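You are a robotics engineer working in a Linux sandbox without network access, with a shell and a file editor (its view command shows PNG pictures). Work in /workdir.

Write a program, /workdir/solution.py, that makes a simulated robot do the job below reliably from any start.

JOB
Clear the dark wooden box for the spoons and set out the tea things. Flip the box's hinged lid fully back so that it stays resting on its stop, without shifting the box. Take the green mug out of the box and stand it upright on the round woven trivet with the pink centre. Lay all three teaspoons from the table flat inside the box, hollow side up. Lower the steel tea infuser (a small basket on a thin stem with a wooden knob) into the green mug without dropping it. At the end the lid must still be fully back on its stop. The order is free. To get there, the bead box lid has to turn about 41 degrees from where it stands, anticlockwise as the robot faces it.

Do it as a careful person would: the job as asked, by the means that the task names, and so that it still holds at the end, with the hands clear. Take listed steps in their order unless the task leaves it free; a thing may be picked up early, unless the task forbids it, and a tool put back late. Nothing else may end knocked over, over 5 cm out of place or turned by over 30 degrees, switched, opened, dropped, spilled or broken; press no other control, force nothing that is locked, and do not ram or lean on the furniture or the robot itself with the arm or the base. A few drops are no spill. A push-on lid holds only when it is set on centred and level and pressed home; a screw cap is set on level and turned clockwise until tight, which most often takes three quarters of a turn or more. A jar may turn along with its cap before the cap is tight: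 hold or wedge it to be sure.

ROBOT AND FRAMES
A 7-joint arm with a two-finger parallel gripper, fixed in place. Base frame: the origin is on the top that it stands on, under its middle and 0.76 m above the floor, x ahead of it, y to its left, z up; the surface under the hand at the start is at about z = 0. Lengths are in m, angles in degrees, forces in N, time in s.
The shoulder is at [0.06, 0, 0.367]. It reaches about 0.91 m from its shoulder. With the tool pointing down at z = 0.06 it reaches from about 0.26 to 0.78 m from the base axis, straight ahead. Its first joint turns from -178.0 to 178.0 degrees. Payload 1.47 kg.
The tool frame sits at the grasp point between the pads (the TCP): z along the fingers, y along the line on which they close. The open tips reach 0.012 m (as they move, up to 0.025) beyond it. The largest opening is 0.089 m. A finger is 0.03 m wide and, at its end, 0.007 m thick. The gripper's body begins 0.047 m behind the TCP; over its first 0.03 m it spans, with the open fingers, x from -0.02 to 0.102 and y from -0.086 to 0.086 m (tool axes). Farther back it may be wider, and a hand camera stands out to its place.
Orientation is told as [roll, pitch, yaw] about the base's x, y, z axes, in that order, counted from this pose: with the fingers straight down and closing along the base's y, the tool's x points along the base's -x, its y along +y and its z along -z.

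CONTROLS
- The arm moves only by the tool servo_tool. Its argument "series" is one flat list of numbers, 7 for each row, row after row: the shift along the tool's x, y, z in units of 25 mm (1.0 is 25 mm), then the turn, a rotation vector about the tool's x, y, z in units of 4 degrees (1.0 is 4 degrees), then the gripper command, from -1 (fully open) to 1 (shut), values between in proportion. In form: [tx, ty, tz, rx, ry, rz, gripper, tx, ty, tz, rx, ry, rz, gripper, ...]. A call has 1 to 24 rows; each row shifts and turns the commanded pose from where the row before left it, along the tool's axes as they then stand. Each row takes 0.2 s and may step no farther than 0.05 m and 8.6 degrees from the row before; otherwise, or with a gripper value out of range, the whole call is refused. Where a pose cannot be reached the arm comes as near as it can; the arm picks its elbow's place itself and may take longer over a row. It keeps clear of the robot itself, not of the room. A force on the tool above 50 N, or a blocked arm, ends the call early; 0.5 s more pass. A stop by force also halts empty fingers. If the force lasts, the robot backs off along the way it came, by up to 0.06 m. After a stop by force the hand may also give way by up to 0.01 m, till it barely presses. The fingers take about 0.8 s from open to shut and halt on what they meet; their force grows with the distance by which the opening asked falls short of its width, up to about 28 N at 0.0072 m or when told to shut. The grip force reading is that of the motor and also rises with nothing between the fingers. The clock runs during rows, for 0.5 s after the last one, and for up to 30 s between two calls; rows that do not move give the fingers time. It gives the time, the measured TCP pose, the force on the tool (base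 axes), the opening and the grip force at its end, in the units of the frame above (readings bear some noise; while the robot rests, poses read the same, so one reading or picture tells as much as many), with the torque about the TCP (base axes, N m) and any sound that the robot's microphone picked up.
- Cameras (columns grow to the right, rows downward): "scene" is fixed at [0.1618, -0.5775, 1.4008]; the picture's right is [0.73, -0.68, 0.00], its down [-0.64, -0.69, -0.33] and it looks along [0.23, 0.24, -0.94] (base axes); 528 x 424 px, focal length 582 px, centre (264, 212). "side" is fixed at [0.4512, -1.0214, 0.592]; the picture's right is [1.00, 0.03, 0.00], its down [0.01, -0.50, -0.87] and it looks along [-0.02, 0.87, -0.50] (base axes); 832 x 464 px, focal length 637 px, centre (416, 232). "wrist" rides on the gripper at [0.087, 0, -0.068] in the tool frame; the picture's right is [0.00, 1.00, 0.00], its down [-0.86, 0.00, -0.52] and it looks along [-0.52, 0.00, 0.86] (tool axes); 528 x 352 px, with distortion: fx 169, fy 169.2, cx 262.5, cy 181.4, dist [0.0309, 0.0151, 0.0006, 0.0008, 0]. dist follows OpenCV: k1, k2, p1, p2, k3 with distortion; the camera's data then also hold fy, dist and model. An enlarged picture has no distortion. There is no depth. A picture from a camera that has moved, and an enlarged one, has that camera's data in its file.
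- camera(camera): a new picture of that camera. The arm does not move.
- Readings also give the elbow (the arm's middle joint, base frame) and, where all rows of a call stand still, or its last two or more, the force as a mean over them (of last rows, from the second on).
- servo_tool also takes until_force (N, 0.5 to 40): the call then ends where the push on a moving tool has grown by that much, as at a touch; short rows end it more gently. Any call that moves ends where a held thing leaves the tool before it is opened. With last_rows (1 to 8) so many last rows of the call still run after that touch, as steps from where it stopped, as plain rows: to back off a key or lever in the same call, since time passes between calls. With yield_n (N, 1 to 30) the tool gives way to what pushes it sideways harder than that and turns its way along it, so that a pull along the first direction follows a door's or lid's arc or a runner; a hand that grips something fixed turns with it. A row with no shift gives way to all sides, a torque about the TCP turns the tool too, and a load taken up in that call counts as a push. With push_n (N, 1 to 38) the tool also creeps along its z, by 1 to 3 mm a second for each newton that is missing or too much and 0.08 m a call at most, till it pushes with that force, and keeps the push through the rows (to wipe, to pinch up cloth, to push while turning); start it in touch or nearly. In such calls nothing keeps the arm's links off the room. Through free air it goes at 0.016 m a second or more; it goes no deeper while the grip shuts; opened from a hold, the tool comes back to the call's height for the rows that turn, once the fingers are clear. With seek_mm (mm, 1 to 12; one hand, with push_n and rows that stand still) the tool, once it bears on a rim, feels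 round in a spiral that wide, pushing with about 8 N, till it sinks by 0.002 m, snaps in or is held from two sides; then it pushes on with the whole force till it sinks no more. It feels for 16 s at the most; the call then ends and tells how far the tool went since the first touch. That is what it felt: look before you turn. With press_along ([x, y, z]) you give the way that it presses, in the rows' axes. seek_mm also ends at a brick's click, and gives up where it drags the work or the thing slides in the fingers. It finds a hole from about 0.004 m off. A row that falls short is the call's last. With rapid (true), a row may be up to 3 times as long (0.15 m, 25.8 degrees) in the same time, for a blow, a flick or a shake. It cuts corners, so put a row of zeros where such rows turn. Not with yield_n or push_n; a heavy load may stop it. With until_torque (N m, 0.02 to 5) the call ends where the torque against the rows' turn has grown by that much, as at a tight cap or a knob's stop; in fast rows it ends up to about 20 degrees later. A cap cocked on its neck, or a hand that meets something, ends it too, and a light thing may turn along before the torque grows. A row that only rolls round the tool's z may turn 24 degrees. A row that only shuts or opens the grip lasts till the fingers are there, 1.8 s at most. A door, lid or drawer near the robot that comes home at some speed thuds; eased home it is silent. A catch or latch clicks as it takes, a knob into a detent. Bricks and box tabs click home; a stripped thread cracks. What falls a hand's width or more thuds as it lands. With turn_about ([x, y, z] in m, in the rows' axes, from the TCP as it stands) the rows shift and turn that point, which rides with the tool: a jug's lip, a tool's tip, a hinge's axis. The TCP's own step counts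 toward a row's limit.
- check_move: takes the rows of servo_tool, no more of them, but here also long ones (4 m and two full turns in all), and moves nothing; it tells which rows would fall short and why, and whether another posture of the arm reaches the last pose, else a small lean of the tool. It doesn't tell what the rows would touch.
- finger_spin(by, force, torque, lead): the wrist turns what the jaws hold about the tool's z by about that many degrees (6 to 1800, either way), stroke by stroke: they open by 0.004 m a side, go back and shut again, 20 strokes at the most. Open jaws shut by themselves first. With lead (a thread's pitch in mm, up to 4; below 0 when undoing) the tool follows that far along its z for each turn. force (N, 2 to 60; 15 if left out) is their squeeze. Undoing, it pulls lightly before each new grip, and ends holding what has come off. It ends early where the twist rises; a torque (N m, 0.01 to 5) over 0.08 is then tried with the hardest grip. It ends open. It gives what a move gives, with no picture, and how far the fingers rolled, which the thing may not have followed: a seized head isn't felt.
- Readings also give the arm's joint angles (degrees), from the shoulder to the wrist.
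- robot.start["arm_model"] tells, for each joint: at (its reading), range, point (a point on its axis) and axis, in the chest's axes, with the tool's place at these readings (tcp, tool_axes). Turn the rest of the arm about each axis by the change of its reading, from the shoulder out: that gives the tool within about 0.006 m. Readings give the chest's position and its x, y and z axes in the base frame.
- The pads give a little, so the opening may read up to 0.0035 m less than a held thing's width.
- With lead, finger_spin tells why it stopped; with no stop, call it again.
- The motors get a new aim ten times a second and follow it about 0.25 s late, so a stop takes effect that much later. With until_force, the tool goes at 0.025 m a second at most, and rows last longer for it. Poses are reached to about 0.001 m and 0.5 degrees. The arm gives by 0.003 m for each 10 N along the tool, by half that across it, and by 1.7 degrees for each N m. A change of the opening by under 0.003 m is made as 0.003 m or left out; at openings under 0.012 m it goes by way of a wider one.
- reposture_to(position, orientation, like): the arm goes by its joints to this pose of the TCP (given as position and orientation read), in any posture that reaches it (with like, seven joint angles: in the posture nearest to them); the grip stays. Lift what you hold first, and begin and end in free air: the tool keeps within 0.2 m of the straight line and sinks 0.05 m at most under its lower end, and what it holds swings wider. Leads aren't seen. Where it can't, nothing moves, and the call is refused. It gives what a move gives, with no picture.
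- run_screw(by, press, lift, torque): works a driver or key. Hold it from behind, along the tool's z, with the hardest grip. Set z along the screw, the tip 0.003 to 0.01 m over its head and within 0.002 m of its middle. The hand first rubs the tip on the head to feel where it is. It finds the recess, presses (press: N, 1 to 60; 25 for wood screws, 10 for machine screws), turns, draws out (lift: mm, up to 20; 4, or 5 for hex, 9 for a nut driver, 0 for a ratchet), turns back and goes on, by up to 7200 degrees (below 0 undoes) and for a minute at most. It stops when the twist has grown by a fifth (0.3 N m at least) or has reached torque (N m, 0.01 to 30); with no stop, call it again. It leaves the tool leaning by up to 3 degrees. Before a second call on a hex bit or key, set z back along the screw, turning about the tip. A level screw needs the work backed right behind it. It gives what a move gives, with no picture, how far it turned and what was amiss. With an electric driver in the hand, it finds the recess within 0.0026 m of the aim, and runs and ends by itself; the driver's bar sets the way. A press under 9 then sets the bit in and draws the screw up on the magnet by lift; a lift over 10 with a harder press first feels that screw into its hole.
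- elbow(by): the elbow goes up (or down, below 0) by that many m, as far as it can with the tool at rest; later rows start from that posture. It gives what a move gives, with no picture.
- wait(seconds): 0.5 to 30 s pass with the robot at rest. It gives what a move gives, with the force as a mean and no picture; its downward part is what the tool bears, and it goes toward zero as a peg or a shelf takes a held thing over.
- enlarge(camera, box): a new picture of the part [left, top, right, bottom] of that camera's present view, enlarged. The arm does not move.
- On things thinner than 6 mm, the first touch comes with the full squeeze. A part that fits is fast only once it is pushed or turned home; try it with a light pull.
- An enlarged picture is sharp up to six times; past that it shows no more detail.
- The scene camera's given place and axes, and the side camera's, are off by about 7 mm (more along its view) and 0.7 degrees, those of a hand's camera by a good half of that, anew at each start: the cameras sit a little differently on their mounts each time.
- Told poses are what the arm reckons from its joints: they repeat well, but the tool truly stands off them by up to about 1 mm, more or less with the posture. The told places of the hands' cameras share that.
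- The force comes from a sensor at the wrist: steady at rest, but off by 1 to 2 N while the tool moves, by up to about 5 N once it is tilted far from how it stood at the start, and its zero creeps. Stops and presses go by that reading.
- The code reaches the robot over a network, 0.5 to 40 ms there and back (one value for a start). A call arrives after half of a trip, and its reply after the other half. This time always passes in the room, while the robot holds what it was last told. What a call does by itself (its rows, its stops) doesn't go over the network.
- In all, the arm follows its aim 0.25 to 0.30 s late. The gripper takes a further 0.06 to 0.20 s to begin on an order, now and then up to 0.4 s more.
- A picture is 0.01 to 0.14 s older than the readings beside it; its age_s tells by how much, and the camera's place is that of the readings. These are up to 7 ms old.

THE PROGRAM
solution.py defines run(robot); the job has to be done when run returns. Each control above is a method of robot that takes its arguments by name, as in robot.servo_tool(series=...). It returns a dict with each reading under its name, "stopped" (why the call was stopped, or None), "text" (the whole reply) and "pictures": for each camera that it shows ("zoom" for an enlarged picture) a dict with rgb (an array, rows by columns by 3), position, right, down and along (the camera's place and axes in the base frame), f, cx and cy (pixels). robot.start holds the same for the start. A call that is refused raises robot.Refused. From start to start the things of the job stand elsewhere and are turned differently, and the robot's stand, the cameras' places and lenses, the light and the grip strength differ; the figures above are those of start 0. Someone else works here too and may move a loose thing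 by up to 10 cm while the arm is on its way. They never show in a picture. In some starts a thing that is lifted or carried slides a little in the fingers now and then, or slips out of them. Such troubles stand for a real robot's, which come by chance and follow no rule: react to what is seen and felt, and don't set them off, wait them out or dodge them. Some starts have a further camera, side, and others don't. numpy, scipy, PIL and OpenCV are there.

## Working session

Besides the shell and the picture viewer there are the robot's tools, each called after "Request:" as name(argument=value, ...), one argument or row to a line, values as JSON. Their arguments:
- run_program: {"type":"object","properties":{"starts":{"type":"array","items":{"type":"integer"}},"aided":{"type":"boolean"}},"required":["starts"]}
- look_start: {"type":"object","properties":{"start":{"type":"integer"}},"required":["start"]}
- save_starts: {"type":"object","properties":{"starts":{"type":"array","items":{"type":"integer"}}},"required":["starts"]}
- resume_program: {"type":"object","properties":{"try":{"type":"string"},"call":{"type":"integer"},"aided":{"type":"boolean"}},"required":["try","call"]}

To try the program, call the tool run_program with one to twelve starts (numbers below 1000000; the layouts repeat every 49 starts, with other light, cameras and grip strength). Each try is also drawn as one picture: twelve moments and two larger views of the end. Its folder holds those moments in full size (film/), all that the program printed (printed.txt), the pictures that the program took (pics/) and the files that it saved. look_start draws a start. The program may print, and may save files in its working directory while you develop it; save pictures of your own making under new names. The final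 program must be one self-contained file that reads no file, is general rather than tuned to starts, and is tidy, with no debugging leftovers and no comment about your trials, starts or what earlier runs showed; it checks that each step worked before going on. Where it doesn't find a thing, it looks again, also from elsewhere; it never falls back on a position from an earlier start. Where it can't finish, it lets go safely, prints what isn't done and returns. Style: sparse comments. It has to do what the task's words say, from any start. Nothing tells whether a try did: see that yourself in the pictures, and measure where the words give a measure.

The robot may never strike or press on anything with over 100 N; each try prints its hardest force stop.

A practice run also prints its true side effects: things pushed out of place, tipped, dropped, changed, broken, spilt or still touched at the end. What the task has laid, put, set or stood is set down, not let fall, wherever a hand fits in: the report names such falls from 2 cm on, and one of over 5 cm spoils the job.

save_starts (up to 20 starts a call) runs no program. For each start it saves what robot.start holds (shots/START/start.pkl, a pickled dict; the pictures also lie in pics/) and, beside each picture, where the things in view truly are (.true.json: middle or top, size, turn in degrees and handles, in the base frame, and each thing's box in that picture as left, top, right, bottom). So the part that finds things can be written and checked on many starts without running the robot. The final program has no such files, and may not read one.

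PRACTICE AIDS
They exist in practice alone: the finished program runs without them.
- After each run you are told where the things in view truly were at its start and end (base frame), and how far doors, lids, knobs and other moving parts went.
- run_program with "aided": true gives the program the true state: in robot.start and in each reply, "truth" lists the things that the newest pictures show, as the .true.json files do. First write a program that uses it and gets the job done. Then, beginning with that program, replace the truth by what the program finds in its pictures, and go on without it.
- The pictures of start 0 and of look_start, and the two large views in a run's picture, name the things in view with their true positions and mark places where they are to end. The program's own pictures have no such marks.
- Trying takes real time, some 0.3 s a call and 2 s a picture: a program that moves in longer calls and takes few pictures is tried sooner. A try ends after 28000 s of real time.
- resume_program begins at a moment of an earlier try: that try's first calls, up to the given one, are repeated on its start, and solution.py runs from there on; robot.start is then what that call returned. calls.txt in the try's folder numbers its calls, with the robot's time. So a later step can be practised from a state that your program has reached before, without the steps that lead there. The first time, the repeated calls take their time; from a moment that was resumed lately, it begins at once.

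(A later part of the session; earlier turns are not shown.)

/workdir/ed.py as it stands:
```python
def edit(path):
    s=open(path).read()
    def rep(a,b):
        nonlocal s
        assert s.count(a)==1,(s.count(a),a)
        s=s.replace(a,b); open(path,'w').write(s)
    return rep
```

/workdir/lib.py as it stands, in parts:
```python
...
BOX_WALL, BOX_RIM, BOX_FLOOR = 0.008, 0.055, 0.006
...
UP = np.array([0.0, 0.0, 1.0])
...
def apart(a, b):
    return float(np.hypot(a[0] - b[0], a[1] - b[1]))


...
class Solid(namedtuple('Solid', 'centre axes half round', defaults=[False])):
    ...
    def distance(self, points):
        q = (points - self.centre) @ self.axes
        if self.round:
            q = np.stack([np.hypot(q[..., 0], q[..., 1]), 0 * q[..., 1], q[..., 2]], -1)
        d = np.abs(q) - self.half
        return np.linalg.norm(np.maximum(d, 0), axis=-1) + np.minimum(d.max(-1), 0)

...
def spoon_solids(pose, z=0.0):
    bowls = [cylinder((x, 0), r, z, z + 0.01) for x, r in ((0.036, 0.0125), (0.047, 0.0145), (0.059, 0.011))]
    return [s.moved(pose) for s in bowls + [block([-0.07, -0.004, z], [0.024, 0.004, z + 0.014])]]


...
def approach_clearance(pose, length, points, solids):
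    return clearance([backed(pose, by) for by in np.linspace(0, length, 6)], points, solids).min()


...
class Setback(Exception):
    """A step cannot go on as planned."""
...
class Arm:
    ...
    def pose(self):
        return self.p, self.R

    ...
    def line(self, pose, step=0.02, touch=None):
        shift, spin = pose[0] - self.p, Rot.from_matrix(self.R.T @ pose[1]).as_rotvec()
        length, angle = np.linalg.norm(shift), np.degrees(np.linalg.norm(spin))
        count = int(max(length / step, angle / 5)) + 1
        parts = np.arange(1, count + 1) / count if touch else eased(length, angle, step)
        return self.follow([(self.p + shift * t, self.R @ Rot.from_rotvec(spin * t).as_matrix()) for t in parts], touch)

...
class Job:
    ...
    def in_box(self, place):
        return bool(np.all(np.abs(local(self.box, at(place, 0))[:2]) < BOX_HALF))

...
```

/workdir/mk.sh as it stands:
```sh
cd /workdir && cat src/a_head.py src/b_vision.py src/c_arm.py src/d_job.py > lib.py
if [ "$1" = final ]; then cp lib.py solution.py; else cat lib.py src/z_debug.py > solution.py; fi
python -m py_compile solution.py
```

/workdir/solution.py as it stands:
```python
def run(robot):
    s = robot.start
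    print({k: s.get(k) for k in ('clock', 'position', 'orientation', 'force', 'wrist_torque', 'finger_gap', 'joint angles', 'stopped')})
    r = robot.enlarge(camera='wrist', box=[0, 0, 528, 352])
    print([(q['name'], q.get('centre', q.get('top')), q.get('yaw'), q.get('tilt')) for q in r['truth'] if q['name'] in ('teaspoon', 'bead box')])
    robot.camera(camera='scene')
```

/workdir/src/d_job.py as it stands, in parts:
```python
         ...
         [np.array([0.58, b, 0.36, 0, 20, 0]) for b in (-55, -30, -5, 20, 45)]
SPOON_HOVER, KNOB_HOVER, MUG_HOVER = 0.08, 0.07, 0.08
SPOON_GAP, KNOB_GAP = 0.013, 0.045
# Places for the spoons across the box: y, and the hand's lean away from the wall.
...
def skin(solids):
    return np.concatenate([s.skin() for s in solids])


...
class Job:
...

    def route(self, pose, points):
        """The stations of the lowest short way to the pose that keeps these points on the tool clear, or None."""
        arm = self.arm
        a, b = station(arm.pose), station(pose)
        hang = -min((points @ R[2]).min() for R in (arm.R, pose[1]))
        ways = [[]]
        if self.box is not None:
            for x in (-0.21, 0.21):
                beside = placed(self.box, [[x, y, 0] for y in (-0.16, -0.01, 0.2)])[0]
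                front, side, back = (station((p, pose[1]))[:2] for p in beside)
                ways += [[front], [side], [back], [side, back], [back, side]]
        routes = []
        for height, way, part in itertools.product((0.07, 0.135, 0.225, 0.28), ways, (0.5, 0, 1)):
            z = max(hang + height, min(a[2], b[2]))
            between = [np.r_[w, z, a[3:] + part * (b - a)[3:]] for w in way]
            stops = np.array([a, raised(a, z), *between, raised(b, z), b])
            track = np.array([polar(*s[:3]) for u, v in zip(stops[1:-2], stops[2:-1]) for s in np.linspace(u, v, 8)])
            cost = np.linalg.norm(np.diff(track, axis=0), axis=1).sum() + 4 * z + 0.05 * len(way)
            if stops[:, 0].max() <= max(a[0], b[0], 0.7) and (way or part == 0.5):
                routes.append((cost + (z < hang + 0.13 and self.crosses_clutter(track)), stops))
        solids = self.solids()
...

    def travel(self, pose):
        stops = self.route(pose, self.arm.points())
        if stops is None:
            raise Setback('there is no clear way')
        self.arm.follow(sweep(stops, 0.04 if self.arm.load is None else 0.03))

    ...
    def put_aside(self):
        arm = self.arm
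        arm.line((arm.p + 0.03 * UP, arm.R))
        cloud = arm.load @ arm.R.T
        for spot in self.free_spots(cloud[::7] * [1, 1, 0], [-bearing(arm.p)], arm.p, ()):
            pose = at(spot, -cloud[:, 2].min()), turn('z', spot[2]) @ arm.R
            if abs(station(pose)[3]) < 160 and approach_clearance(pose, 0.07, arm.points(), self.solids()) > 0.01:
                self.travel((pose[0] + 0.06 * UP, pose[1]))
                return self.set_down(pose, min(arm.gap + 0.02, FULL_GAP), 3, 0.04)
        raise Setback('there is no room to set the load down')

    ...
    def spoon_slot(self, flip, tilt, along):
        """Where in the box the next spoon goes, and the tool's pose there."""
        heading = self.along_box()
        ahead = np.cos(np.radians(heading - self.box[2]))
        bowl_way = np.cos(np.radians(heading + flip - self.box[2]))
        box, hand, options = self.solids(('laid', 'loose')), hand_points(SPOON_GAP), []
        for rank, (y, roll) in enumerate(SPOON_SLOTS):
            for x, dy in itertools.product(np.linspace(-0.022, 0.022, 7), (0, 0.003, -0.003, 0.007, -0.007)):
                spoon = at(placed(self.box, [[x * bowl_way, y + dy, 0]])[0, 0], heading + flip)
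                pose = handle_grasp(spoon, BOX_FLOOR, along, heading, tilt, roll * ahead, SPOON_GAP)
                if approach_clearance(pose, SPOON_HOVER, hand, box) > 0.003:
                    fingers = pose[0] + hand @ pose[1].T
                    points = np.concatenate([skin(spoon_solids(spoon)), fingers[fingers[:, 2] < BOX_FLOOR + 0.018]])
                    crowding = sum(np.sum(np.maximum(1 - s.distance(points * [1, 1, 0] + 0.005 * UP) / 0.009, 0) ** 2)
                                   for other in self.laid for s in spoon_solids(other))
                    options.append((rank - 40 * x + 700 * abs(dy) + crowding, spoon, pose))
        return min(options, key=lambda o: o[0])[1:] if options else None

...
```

View /workdir/v/m.png

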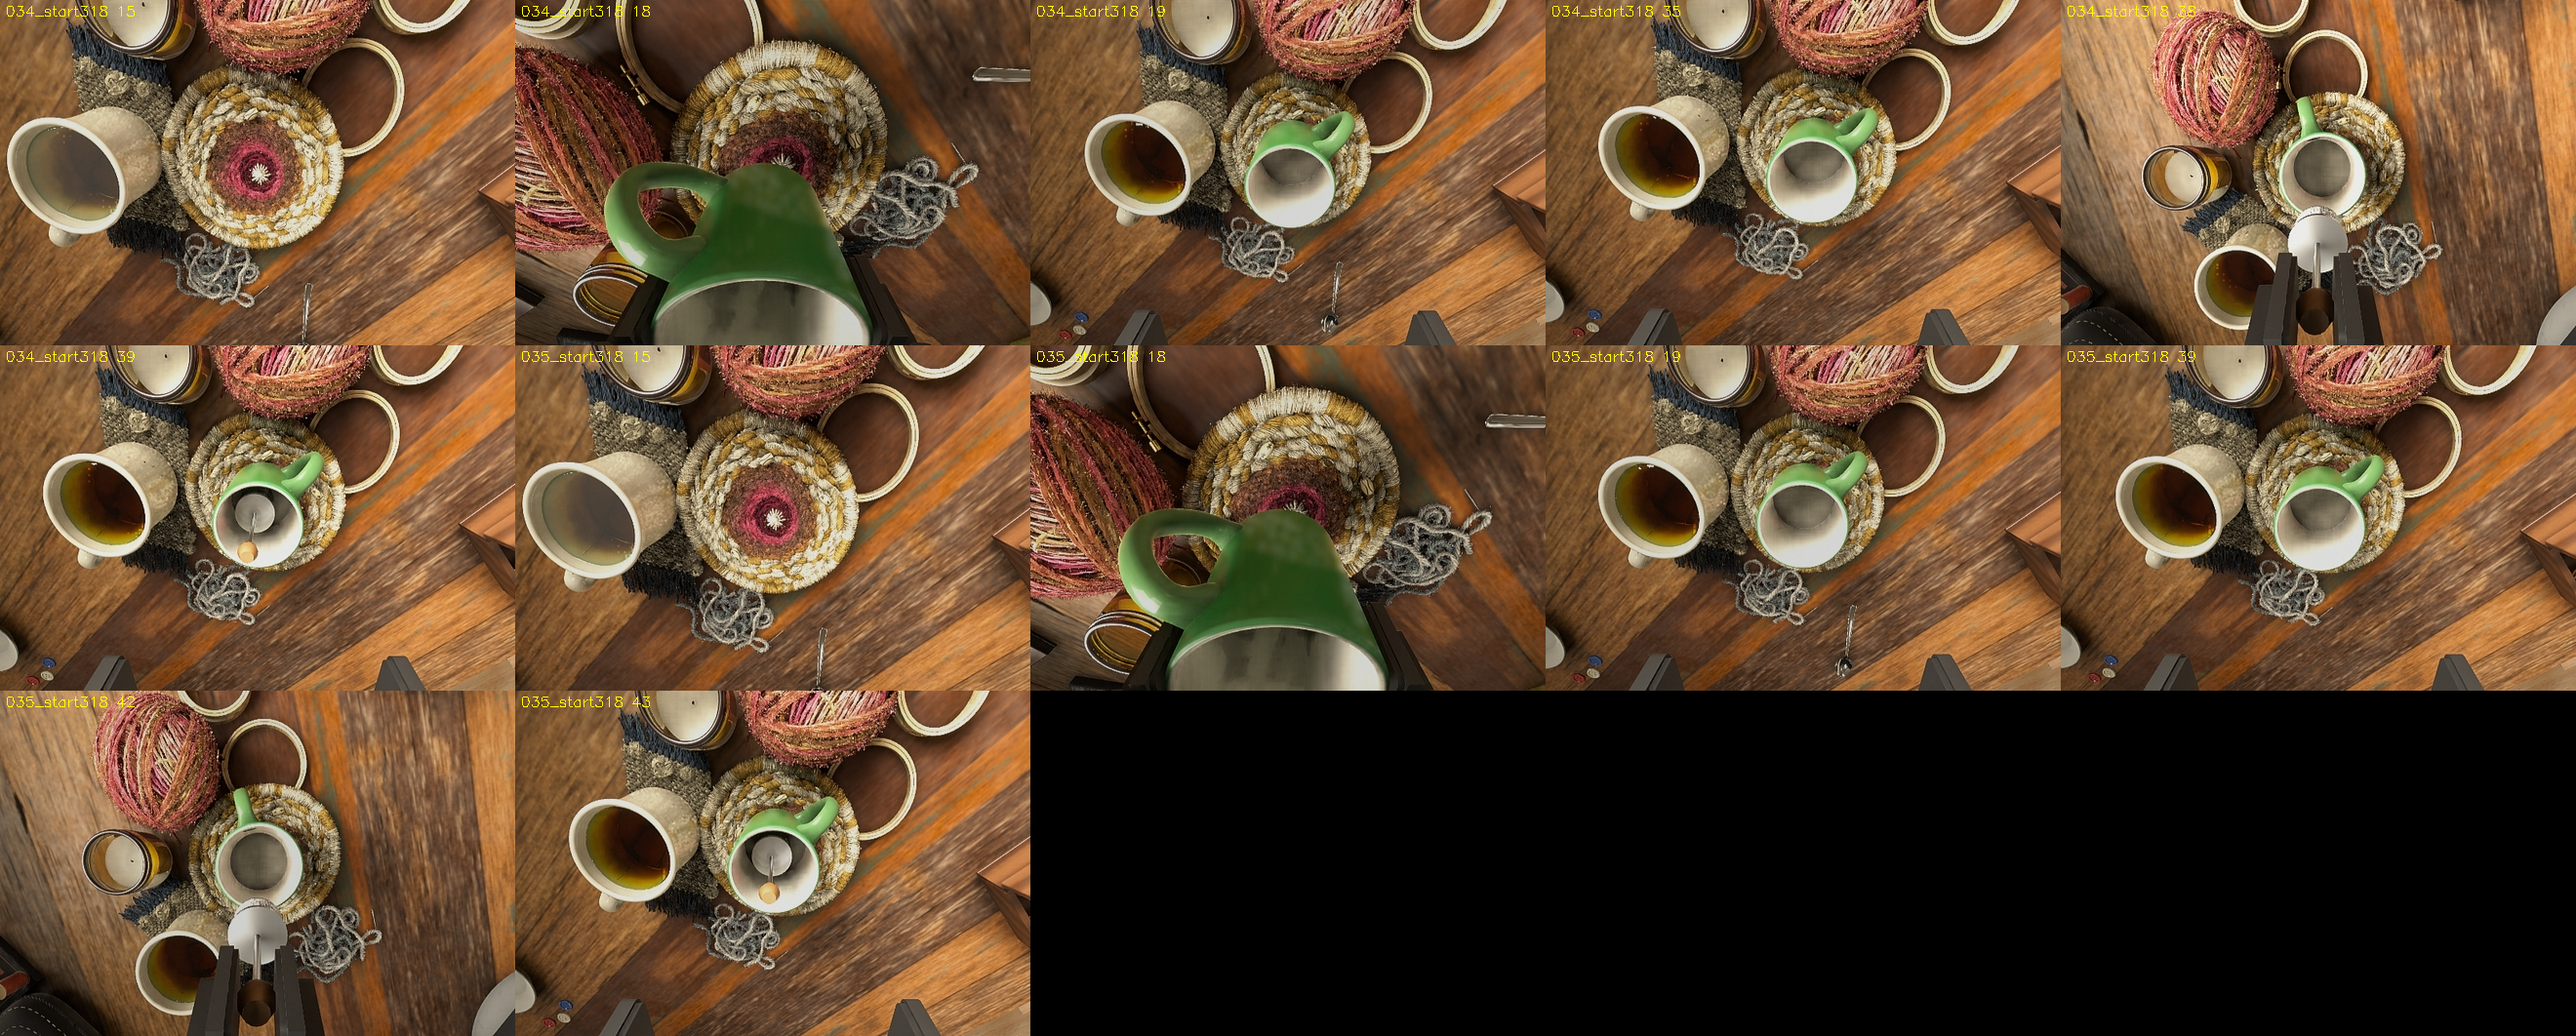

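```bash
cd /workdir && python - <<'E'
from ed import edit
rep=edit('src/d_job.py')
rep("""SPOON_HOVER, KNOB_HOVER, MUG_HOVER = 0.08, 0.07, 0.08
""","""TRAVEL_HEIGHTS = (0.08, 0.135, 0.225, 0.28)
SPOON_HOVER, KNOB_HOVER, MUG_HOVER = 0.08, 0.07, 0.08
""")
rep("    def route(self, pose, points):","    def route(self, pose, points, heights=TRAVEL_HEIGHTS):")
rep("itertools.product((0.07, 0.135, 0.225, 0.28), ways, (0.5, 0, 1))","itertools.product(heights, ways, (0.5, 0, 1))")
rep("""    def travel(self, pose):
        stops = self.route(pose, self.arm.points())
""","""    def travel(self, pose, heights=TRAVEL_HEIGHTS):
        stops = self.route(pose, self.arm.points(), heights)
""")
rep("""                self.travel((pose[0] + 0.06 * UP, pose[1]))
                return self.set_down""","""                # A load that has met something may hang lower than it did, so it goes the higher way.
                self.travel((pose[0] + 0.06 * UP, pose[1]), TRAVEL_HEIGHTS[1:])
                return self.set_down""")
rep("""                if approach_clearance(pose, SPOON_HOVER, hand, box) > 0.003:
                    fingers = pose[0] + hand @ pose[1].T
                    points = np.concatenate([skin(spoon_solids(spoon)), fingers[fingers[:, 2] < BOX_FLOOR + 0.018]])
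""","""                body = skin(spoon_solids(spoon, BOX_FLOOR))
                spares = (hand, 0.003), ((body - pose[0]) @ pose[1], 0.006)
                if all(approach_clearance(pose, SPOON_HOVER, part, box) > spare for part, spare in spares):
                    fingers = pose[0] + hand @ pose[1].T
                    points = np.concatenate([body, fingers[fingers[:, 2] < BOX_FLOOR + 0.018]])
""")
E
sh mk.sh; cat > t31.py <<'E'
import itertools,time,sys,importlib
import numpy as np
def table(mod):
    L=importlib.import_module(mod); out={}
    for combo in itertools.product([(f,t) for f in (0,180) for t in (0,-10,10)],repeat=3):
        if sum(t!=0 for _,t in combo)>1 and hash(combo)%4: continue
        j=L.Job.__new__(L.Job); j.box=np.array([0.7,0.07,0.]); j.lid=100; j.mug=j.infuser=None; j.held='spoon'; j.laid=[]; j.loose=[]
        res=[]
        for f,t in combo:
            s=j.spoon_slot(f,t,0)
            if s is None: res.append(None); s=j.spoon_slot(f,0,0)
            else: res.append(tuple(np.round((s[0][:2]-j.box[:2])*1000).astype(int).tolist()))
            j.laid.append(s[0])
        gap=min(min(so.distance(L.skin(L.spoon_solids(a))).min() for so in L.spoon_solids(b)) for a,b in itertools.combinations(j.laid,2))
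        out[combo]=(res,round(gap*1000,1))
    return out
a,b=table('final_034'),table('lib')
for k in a:
    if a[k]!=b[k] or None in b[k][0]: print(k,a[k],'->',b[k])
print(len(a),min(v[1] for v in a.values()),min(v[1] for v in b.values()))
E
time python t31.py
```

```text
((0, 0), (0, 0), (0, 10)) ([(22, -33), (22, 17), (-22, -8)], np.float64(6.6)) -> ([(22, -33), (22, 17), (-15, -8)], np.float64(5.3))
((0, 0), (0, 0), (180, 10)) ([(22, -33), (22, 17), (-22, -8)], np.float64(10.8)) -> ([(22, -33), (22, 17), (-15, -8)], np.float64(8.7))
((0, 0), (0, -10), (0, 0)) ([(22, -33), (22, 17), (-22, -8)], np.float64(6.6)) -> ([(22, -33), (15, 17), (-22, -8)], np.float64(5.3))
((0, 0), (0, -10), (0, -10)) ([(22, -33), (22, 17), (-22, -8)], np.float64(6.6)) -> ([(22, -33), (15, 17), (-22, -8)], np.float64(5.3))
((0, 0), (0, -10), (0, 10)) ([(22, -33), (22, 17), (-22, -8)], np.float64(6.6)) -> ([(22, -33), (15, 17), (-15, -8)], np.float64(2.4))
((0, 0), (0, -10), (180, 0)) ([(22, -33), (22, 17), (-22, -8)], np.float64(10.8)) -> ([(22, -33), (15, 17), (-22, -8)], np.float64(8.7))
((0, 0), (0, 10), (180, 10)) ([(22, -33), (22, 17), (-22, -8)], np.float64(10.8)) -> ([(22, -33), (22, 17), (-15, -8)], np.float64(8.7))
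((0, 0), (180, 0), (0, 10)) ([(22, -33), (-22, 17), (-22, -8)], np.float64(6.5)) -> ([(22, -33), (-22, 17), (-15, -8)], np.float64(5.3))
((0, 0), (180, 0), (180, -10)) ([(22, -33), (-22, 17), (22, -8)], np.float64(6.5)) -> ([(22, -33), (-22, 17), (15, -8)], np.float64(5.3))
((0, 0), (180, 10), (0, 0)) ([(22, -33), (-22, 17), (-22, -8)], np.float64(6.5)) -> ([(22, -33), (-15, 17), (-15, -8)], np.float64(5.3))
((0, 0), (180, 10), (0, -10)) ([(22, -33), (-22, 17), (-22, -8)], np.float64(6.5)) -> ([(22, -33), (-15, 17), (-15, -8)], np.float64(5.3))
((0, 0), (180, 10), (180, 0)) ([(22, -33), (-22, 17), (22, -8)], np.float64(6.5)) -> ([(22, -33), (-15, 17), (22, -8)], np.float64(5.3))
((0, -10), (0, 0), (0, 0)) ([(22, -33), (22, 17), (-22, -8)], np.float64(6.6)) -> ([(15, -33), (22, 17), (-22, -8)], np.float64(5.3))
((0, -10), (0, 0), (180, 0)) ([(22, -33), (22, 17), (-22, -8)], np.float64(10.8)) -> ([(15, -33), (22, 17), (-22, -8)], np.float64(8.7))
((0, -10), (0, 10), (0, -10)) ([(22, -33), (22, 17), (-22, -8)], np.float64(6.6)) -> ([(15, -33), (22, 17), (-22, -8)], np.float64(5.3))
((0, -10), (0, 10), (0, 10)) ([(22, -33), (22, 17), (-22, -8)], np.float64(6.6)) -> ([(15, -33), (22, 17), (-15, -8)], np.float64(2.4))
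((0, -10), (0, 10), (180, 0)) ([(22, -33), (22, 17), (-22, -8)], np.float64(10.8)) -> ([(15, -33), (22, 17), (-22, -8)], np.float64(8.7))
((0, -10), (180, 0), (0, 0)) ([(22, -33), (-22, 17), (-22, -8)], np.float64(6.5)) -> ([(15, -33), (-22, 17), (-22, -8)], np.float64(5.3))
((0, -10), (180, 0), (180, 0)) ([(22, -33), (-22, 17), (22, -8)], np.float64(6.5)) -> ([(15, -33), (-22, 17), (15, -8)], np.float64(5.3))
((0, -10), (180, -10), (0, 0)) ([(22, -33), (-22, 17), (-22, -8)], np.float64(6.5)) -> ([(15, -33), (-22, 17), (-22, -8)], np.float64(5.3))
((0, 10), (0, 0), (0, 10)) ([(22, -33), (22, 17), (-22, -8)], np.float64(6.6)) -> ([(22, -33), (22, 17), (-15, -8)], np.float64(5.3))
((0, 10), (0, -10), (0, -10)) ([(22, -33), (22, 17), (-22, -8)], np.float64(6.6)) -> ([(22, -33), (15, 17), (-22, -8)], np.float64(5.3))
((0, 10), (0, -10), (180, 0)) ([(22, -33), (22, 17), (-22, -8)], np.float64(10.8)) -> ([(22, -33), (15, 17), (-22, -8)], np.float64(8.7))
((0, 10), (0, 10), (180, 10)) ([(22, -33), (22, 17), (-22, -8)], np.float64(10.8)) -> ([(22, -33), (22, 17), (-15, -8)], np.float64(8.7))
((0, 10), (180, 10), (0, -10)) ([(22, -33), (-22, 17), (-22, -8)], np.float64(6.5)) -> ([(22, -33), (-15, 17), (-15, -8)], np.float64(5.3))
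((0, 10), (180, 10), (180, 0)) ([(22, -33), (-22, 17), (22, -8)], np.float64(6.5)) -> ([(22, -33), (-15, 17), (22, -8)], np.float64(5.3))
((180, 0), (0, 0), (0, 10)) ([(-22, -33), (22, 17), (-22, -8)], np.float64(6.5)) -> ([(-22, -33), (22, 17), (-15, -8)], np.float64(5.3))
((180, 0), (0, 0), (180, -10)) ([(-22, -33), (22, 17), (22, -8)], np.float64(6.5)) -> ([(-22, -33), (22, 17), (15, -8)], np.float64(5.3))
((180, 0), (0, -10), (0, 0)) ([(-22, -33), (22, 17), (-22, -8)], np.float64(6.5)) -> ([(-22, -33), (15, 17), (-22, -8)], np.float64(5.3))
((180, 0), (0, -10), (0, -10)) ([(-22, -33), (22, 17), (-22, -8)], np.float64(6.5)) -> ([(-22, -33), (15, 17), (-22, -8)], np.float64(5.3))
((180, 0), (0, -10), (0, 10)) ([(-22, -33), (22, 17), (-22, -8)], np.float64(6.5)) -> ([(-22, -33), (15, 17), (-15, -8)], np.float64(2.4))
((180, 0), (0, -10), (180, 0)) ([(-22, -33), (22, 17), (22, -8)], np.float64(6.5)) -> ([(-22, -33), (15, 17), (15, -8)], np.float64(5.3))
((180, 0), (0, 10), (0, 10)) ([(-22, -33), (22, 17), (-22, -8)], np.float64(6.5)) -> ([(-22, -33), (22, 17), (-15, -8)], np.float64(5.3))
((180, 0), (180, 0), (0, -10)) ([(-22, -33), (-22, 17), (22, -8)], np.float64(10.8)) -> ([(-22, -33), (-22, 17), (15, -8)], np.float64(8.7))
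((180, 0), (180, 0), (180, -10)) ([(-22, -33), (-22, 17), (22, -8)], np.float64(6.6)) -> ([(-22, -33), (-22, 17), (15, -8)], np.float64(5.3))
((180, 0), (180, -10), (180, -10)) ([(-22, -33), (-22, 17), (22, -8)], np.float64(6.6)) -> ([(-22, -33), (-22, 17), (15, -8)], np.float64(5.3))
((180, 0), (180, 10), (0, 0)) ([(-22, -33), (-22, 17), (22, -8)], np.float64(10.8)) -> ([(-22, -33), (-15, 17), (22, -8)], np.float64(8.7))
((180, 0), (180, 10), (180, 0)) ([(-22, -33), (-22, 17), (22, -8)], np.float64(6.6)) -> ([(-22, -33), (-15, 17), (22, -8)], np.float64(5.3))
((180, -10), (0, 0), (180, -10)) ([(-22, -33), (22, 17), (22, -8)], np.float64(6.5)) -> ([(-22, -33), (22, 17), (15, -8)], np.float64(5.3))
((180, -10), (0, -10), (0, -10)) ([(-22, -33), (22, 17), (-22, -8)], np.float64(6.5)) -> ([(-22, -33), (15, 17), (-22, -8)], np.float64(5.3))
((180, -10), (0, -10), (0, 10)) ([(-22, -33), (22, 17), (-22, -8)], np.float64(6.5)) -> ([(-22, -33), (15, 17), (-15, -8)], np.float64(2.4))
((180, -10), (0, -10), (180, 0)) ([(-22, -33), (22, 17), (22, -8)], np.float64(6.5)) -> ([(-22, -33), (15, 17), (15, -8)], np.float64(5.3))
((180, -10), (0, 10), (0, 10)) ([(-22, -33), (22, 17), (-22, -8)], np.float64(6.5)) -> ([(-22, -33), (22, 17), (-15, -8)], np.float64(5.3))
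((180, 10), (0, 0), (0, 0)) ([(-22, -33), (22, 17), (-22, -8)], np.float64(6.5)) -> ([(-15, -33), (22, 17), (-15, -8)], np.float64(5.3))
((180, 10), (0, 0), (180, 0)) ([(-22, -33), (22, 17), (22, -8)], np.float64(6.5)) -> ([(-15, -33), (22, 17), (22, -8)], np.float64(5.3))
((180, 10), (0, 0), (180, -10)) ([(-22, -33), (22, 17), (22, -8)], np.float64(6.5)) -> ([(-15, -33), (22, 17), (15, -8)], np.float64(2.4))
((180, 10), (0, 0), (180, 10)) ([(-22, -33), (22, 17), (22, -8)], np.float64(6.5)) -> ([(-15, -33), (22, 17), (22, -8)], np.float64(5.3))
((180, 10), (180, 0), (0, 0)) ([(-22, -33), (-22, 17), (22, -8)], np.float64(10.8)) -> ([(-15, -33), (-22, 17), (22, -8)], np.float64(8.7))
((180, 10), (180, 0), (180, 0)) ([(-22, -33), (-22, 17), (22, -8)], np.float64(6.6)) -> ([(-15, -33), (-22, 17), (22, -8)], np.float64(5.3))
((180, 10), (180, 0), (180, -10)) ([(-22, -33), (-22, 17), (22, -8)], np.float64(6.6)) -> ([(-15, -33), (-22, 17), (15, -8)], np.float64(2.4))
((180, 10), (180, 0), (180, 10)) ([(-22, -33), (-22, 17), (22, -8)], np.float64(6.6)) -> ([(-15, -33), (-22, 17), (22, -8)], np.float64(5.3))
((180, 10), (180, -10), (0, -10)) ([(-22, -33), (-22, 17), (22, -8)], np.float64(10.8)) -> ([(-15, -33), (-22, 17), (15, -8)], np.float64(7.4))
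((180, 10), (180, -10), (180, 0)) ([(-22, -33), (-22, 17), (22, -8)], np.float64(6.6)) -> ([(-15, -33), (-22, 17), (22, -8)], np.float64(5.3))
99 6.5 2.4
real	3m31.211s
user	3m29.907s
sys	0m1.127s
```

```bash
cd /workdir && cat src/z_inject.py; sh mk.sh; cat >> solution.py <<'E'

_sd = Job.set_down
_seen = Counter()
def sd(s, pose, gap, force, early=0.012):
    key = s.held, s.in_box(pose[0]), pose[0][2] > 0.15
    _seen[key] += 1
    if (key == ('spoon', True, False) and _seen[key] == 2) or (s.held in ('mug', 'infuser') and _seen[key] == 1 and apart(pose[0], s.trivet) < 0.06):
        s.arm.line((s.arm.p + 0.6 * (pose[0] - s.arm.p), pose[1]), 0.005, 2.5)
        raise Setback('injected: did not come to rest')
    return _sd(s, pose, gap, force, early)
Job.set_down = sd
E
python -m py_compile solution.py
```

```text
_done = set()
_ts = Job.take_stock
def ts(s):
    _ts(s); global _job; _job = s
    s.trivet = s.trivet + [0.06, -0.06, 0]; s.infuser = s.infuser + [-0.05, 0.07, 0]
    s.loose = [s.loose[0] + [0.07, 0.05, 30]] + s.loose[1:]
    s.box = s.box + [-0.04, -0.05, 12]; s.mug = s.mug + [-0.04, -0.05, 12]
Job.take_stock = ts
_pk0 = Job.pick
def pk(s, name, *a):
    _pk0(s, name, *a)
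    if name in _done: return
    _done.add(name); arm = s.arm; load, arm.load = arm.load, None
    _L('INJECT', name)
    arm.line((arm.p + {'mug': 0.012, 'infuser': 0.006, 'spoon': 0.06}[name] * UP, arm.R))
    arm.grip(min(arm.gap + 0.03, FULL_GAP)); arm.line(backed(arm.pose, 0.05)); arm.grip(0.0)
    arm.load = load
Job.pick = pk
```

Request:
run_program(
  starts=[335,314,308],
  aided=true,
)

```text
start 335: the program ran to its end; ended at 505 s after 324 calls; force stops 0; side effects: none; picture: runs/038_start335/film.png
truly, at the start (base frame, m): bead box lid middle [0.7, 0.105, 0.124], turned to 58.6 degrees (shut 0.0, open 100.0); mug middle [0.698, 0.075, 0.054], turned 0.0 degrees; round weaving middle [0.437, 0.336, 0.021], turned 0.0 degrees; teaspoon middle [0.52, -0.074, 0.007], turned 22.0 degrees; bead box top [0.7, 0.07, 0.006], turned 0.0 degrees; teaspoon middle [0.227, 0.002, 0.007], turned -133.0 degrees; teaspoon middle [0.563, 0.185, 0.007], turned -3.0 degrees; filled tea infuser middle [0.748, 0.302, 0.07], turned -137.0 degrees; bead box middle [0.7, 0.07, 0.028], turned 0.0 degrees; thick speckled yarn middle [0.304, 0.26, 0.007]; slate yarn middle [0.309, 0.271, 0.003]; short speckled yarn middle [0.323, 0.284, 0.005]; charcoal yarn middle [0.309, 0.277, 0.004]; ten-centimetre embroidery hoop middle [0.545, 0.312, 0.005], turned 159.0 degrees; ten-centimetre embroidery hoop outer ring middle [0.546, 0.316, 0.005], turned 159.0 degrees; long speckled yarn middle [0.311, 0.286, 0.006]
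truly, at the end (base frame, m): bead box lid middle [0.7, 0.159, 0.132], turned to 100.0 degrees (shut 0.0, open 100.0); mug middle [0.452, 0.331, 0.07], turned -42.0 degrees; round weaving middle [0.437, 0.337, 0.019], turned 0.0 degrees; teaspoon middle [0.723, 0.088, 0.013], turned -1.0 degrees; bead box top [0.7, 0.07, 0.006], turned 0.0 degrees; teaspoon middle [0.719, 0.062, 0.013], turned -180.0 degrees; teaspoon middle [0.681, 0.038, 0.013], turned 179.0 degrees; filled tea infuser middle [0.437, 0.344, 0.099], turned -180.0 degrees; bead box middle [0.7, 0.07, 0.028], turned 0.0 degrees; row counter middle [0.81, 0.205, 0.01], turned 0.0 degrees; ten-centimetre embroidery hoop middle [0.545, 0.312, 0.005], turned 159.0 degrees; ten-centimetre embroidery hoop outer ring middle [0.546, 0.316, 0.005], turned 159.0 degrees; smallest embroidery hoop middle [0.648, 0.344, 0.014], turned 100.0 degrees; smallest embroidery hoop outer ring middle [0.652, 0.345, 0.014], turned 100.0 degrees; plain bamboo ring middle [0.646, 0.346, 0.005], turned 0.0 degrees; smallest embroidery hoop screw middle [0.695, 0.359, 0.014], turned to 0.0 degrees (shut 0.0, open 360.0)
truly, parts that move: bead box lid turns from 0 (shut) to 100 (open) degrees: 58.6 at the start, 58.6 to 100 on the way, 100 at the end; tea bag tag turns from -35 (shut) to 35 (open) degrees: 1.2 at the start, 0 to 1.2 on the way, 0 at the end; count key slides from 0 (shut) to 3 (open) mm: -0 at the start, -0 to -0 on the way, -0 at the end; smallest embroidery hoop screw turns from 0 (shut) to 360 (open) degrees: 0 at the start, 0 to 0 on the way, 0 at the end; ten-centimetre embroidery hoop screw turns from 0 (shut) to 360 (open) degrees: 0 at the start, 0 to 0 on the way, 0 at the end; red clear key slides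 from 0 (shut) to 3 (open) mm: -0 at the start, -0 to -0 on the way, -0 at the end
stand the mug on the trivet: injected: did not come to rest
lay spoon 2 in the box: injected: did not come to rest
lower the infuser into the mug: injected: did not come to rest
All done.
clock 505.4 real 1984 cpu 38

start 314: the program ran to its end; ended at 452 s after 286 calls; force stops 0; side effects: none; picture: runs/038_start314/film.png
truly, at the start (base frame, m): bead box lid middle [0.498, -0.35, 0.124], turned to 58.6 degrees (shut 0.0, open 100.0); mug middle [0.476, -0.37, 0.054], turned -45.0 degrees; round weaving middle [0.476, -0.001, 0.021], turned -45.0 degrees; teaspoon middle [0.12, -0.206, 0.007], turned 116.0 degrees; bead box top [0.474, -0.374, 0.006], turned -45.0 degrees; teaspoon middle [0.262, -0.38, 0.007], turned -171.0 degrees; teaspoon middle [0.369, -0.15, 0.007], turned -52.0 degrees; filled tea infuser middle [0.752, -0.314, 0.07], turned 63.0 degrees; ten-centimetre embroidery hoop middle [0.535, -0.094, 0.005], turned 114.0 degrees; ten-centimetre embroidery hoop outer ring middle [0.539, -0.092, 0.005], turned 114.0 degrees; coral yarn ball middle [0.623, -0.025, 0.056], turned -45.0 degrees; short speckled yarn middle [0.358, 0.044, 0.005]; bead box middle [0.474, -0.374, 0.028], turned -45.0 degrees; thick speckled yarn middle [0.328, 0.039, 0.007]; smallest embroidery hoop middle [0.631, -0.144, 0.014], turned 55.0 degrees; smallest embroidery hoop outer ring middle [0.635, -0.146, 0.014], turned 55.0 degrees
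truly, at the end (base frame, m): bead box lid middle [0.537, -0.311, 0.132], turned to 100.0 degrees (shut 0.0, open 100.0); mug middle [0.501, 0.008, 0.069], turned 5.0 degrees; round weaving middle [0.476, 0.0, 0.018], turned -45.0 degrees; teaspoon middle [0.435, -0.384, 0.013], turned 134.0 degrees; bead box top [0.474, -0.374, 0.006], turned -45.0 degrees; teaspoon middle [0.472, -0.348, 0.013], turned 135.0 degrees; teaspoon middle [0.485, -0.397, 0.013], turned -45.0 degrees; filled tea infuser middle [0.483, 0.009, 0.098], turned 28.0 degrees; bead box middle [0.474, -0.374, 0.028], turned -45.0 degrees; count key middle [0.636, -0.368, 0.02], slid to -0.0 (shut 0.0, open 0.003); row counter middle [0.647, -0.357, 0.01], turned -45.0 degrees; red clear key middle [0.67, -0.354, 0.02], slid to -0.0 (shut 0.0, open 0.003); ten-centimetre embroidery hoop middle [0.535, -0.094, 0.005], turned 114.0 degrees; ten-centimetre embroidery hoop outer ring middle [0.539, -0.092, 0.005], turned 114.0 degrees; smallest embroidery hoop middle [0.631, -0.144, 0.014], turned 55.0 degrees; smallest embroidery hoop outer ring middle [0.635, -0.146, 0.014], turned 55.0 degrees
truly, parts that move: bead box lid turns from 0 (shut) to 100 (open) degrees: 58.6 at the start, 58.6 to 100 on the way, 100 at the end; tea bag tag turns from -35 (shut) to 35 (open) degrees: 1.2 at the start, 0 to 1.2 on the way, 0 at the end; count key slides from 0 (shut) to 3 (open) mm: -0 at the start, -0 to -0 on the way, -0 at the end; red clear key slides from 0 (shut) to 3 (open) mm: -0 at the start, -0 to -0 on the way, -0 at the end; smallest embroidery hoop screw turns from 0 (shut) to 360 (open) degrees: 0 at the start, 0 to 0 on the way, 0 at the end; ten-centimetre embroidery hoop screw turns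 from 0 (shut) to 360 (open) degrees: 0 at the start, 0 to 0 on the way, 0 at the end; pattern book cover turns from 0 (shut) to 175 (open) degrees: -0 at the start, -0 to -0 on the way, -0 at the end; small spray bottle trigger turns from 0 (shut) to 20 (open) degrees: -0 at the start, -0 to -0 on the way, -0 at the end
stand the mug on the trivet: injected: did not come to rest
lay spoon 2 in the box: injected: did not come to rest
lower the infuser into the mug: injected: did not come to rest
All done.
clock 451.9 real 1821 cpu 39

start 308: the program ran to its end; ended at 486 s after 322 calls; force stops 0; side effects: none; picture: runs/038_start308/film.png
truly, at the start (base frame, m): bead box lid middle [0.569, -0.421, 0.124], turned to 58.6 degrees (shut 0.0, open 100.0); mug middle [0.547, -0.44, 0.054], turned -45.0 degrees; round weaving middle [0.547, -0.071, 0.021], turned -45.0 degrees; teaspoon middle [0.449, -0.546, 0.007], turned 127.0 degrees; bead box top [0.545, -0.445, 0.006], turned -45.0 degrees; teaspoon middle [0.193, -0.131, 0.007], turned -21.0 degrees; teaspoon middle [0.284, -0.194, 0.007], turned 53.0 degrees; filled tea infuser middle [0.826, -0.244, 0.07], turned -94.0 degrees; tea bag tag middle [0.509, 0.082, 0.063], turned to 1.2 degrees (shut -35.0, open 35.0); cream mug middle [0.548, 0.079, 0.061], turned -45.0 degrees; long speckled yarn middle [0.422, -0.018, 0.006]; short speckled yarn middle [0.429, -0.027, 0.005]; charcoal yarn middle [0.414, -0.022, 0.004]; blue-grey yarn middle [0.403, 0.001, 0.005]; thick speckled yarn middle [0.399, -0.031, 0.007]; slate yarn middle [0.411, -0.027, 0.003]
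truly, at the end (base frame, m): bead box lid middle [0.608, -0.382, 0.132], turned to 100.0 degrees (shut 0.0, open 100.0); mug middle [0.571, -0.066, 0.069], turned -6.0 degrees; round weaving middle [0.548, -0.071, 0.019], turned -45.0 degrees; teaspoon middle [0.505, -0.453, 0.013], turned 135.0 degrees; bead box top [0.545, -0.445, 0.006], turned -45.0 degrees; teaspoon middle [0.556, -0.469, 0.013], turned -45.0 degrees; teaspoon middle [0.542, -0.419, 0.013], turned 135.0 degrees; filled tea infuser middle [0.553, -0.062, 0.099], turned -143.0 degrees; bead box middle [0.545, -0.445, 0.028], turned -45.0 degrees; count key middle [0.707, -0.439, 0.02], slid to -0.0 (shut 0.0, open 0.003); row counter middle [0.718, -0.428, 0.01], turned -45.0 degrees; ten-centimetre embroidery hoop middle [0.606, -0.165, 0.005], turned 114.0 degrees; ten-centimetre embroidery hoop outer ring middle [0.61, -0.163, 0.005], turned 114.0 degrees; smallest embroidery hoop middle [0.702, -0.214, 0.014], turned 55.0 degrees; smallest embroidery hoop outer ring middle [0.705, -0.217, 0.014], turned 55.0 degrees; plain bamboo ring middle [0.702, -0.211, 0.005], turned -45.0 degrees
truly, parts that move: bead box lid turns from 0 (shut) to 100 (open) degrees: 58.6 at the start, 58.6 to 100 on the way, 100 at the end; tea bag tag turns from -35 (shut) to 35 (open) degrees: 1.2 at the start, -0.4 to 1.2 on the way, -0 at the end; warmer power key slides from 0 (shut) to 2 (open) mm: -0 at the start, -0 to -0 on the way, -0 at the end; smallest embroidery hoop screw turns from 0 (shut) to 360 (open) degrees: 0 at the start, 0 to 0 on the way, 0 at the end; ten-centimetre embroidery hoop screw turns from 0 (shut) to 360 (open) degrees: 0 at the start, 0 to 0 on the way, 0 at the end; pattern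 book cover turns from 0 (shut) to 175 (open) degrees: -0 at the start, -0 to -0 on the way, -0 at the end; small spray bottle trigger turns from 0 (shut) to 20 (open) degrees: -0 at the start, -0 to -0 on the way, -0 at the end; count key slides from 0 (shut) to 3 (open) mm: -0 at the start, -0 to -0 on the way, -0 at the end
stand the mug on the trivet: injected: did not come to rest
lay spoon 2 in the box: injected: did not come to rest
lower the infuser into the mug: injected: did not come to rest
All done.
clock 485.7 real 2006 cpu 39
```

```bash
cd /workdir && sh mk.sh final && awk 'length>120' solution.py; cp solution.py final_039.py; md5sum solution.py; grep -n -i 'truth\|open(\|pickle\|inject' solution.py
```

```text
dd5c399187ffb22716d8234f88fa9953  solution.py
790:    def lid_is_open(self):
1126:        if not self.lid_is_open():
1387:        if not self.lid_is_open():
1403:        goals = {'the lid is not on its stop': self.lid_is_open(), 'the mug is not on the trivet': self.mug_is_set(),
```

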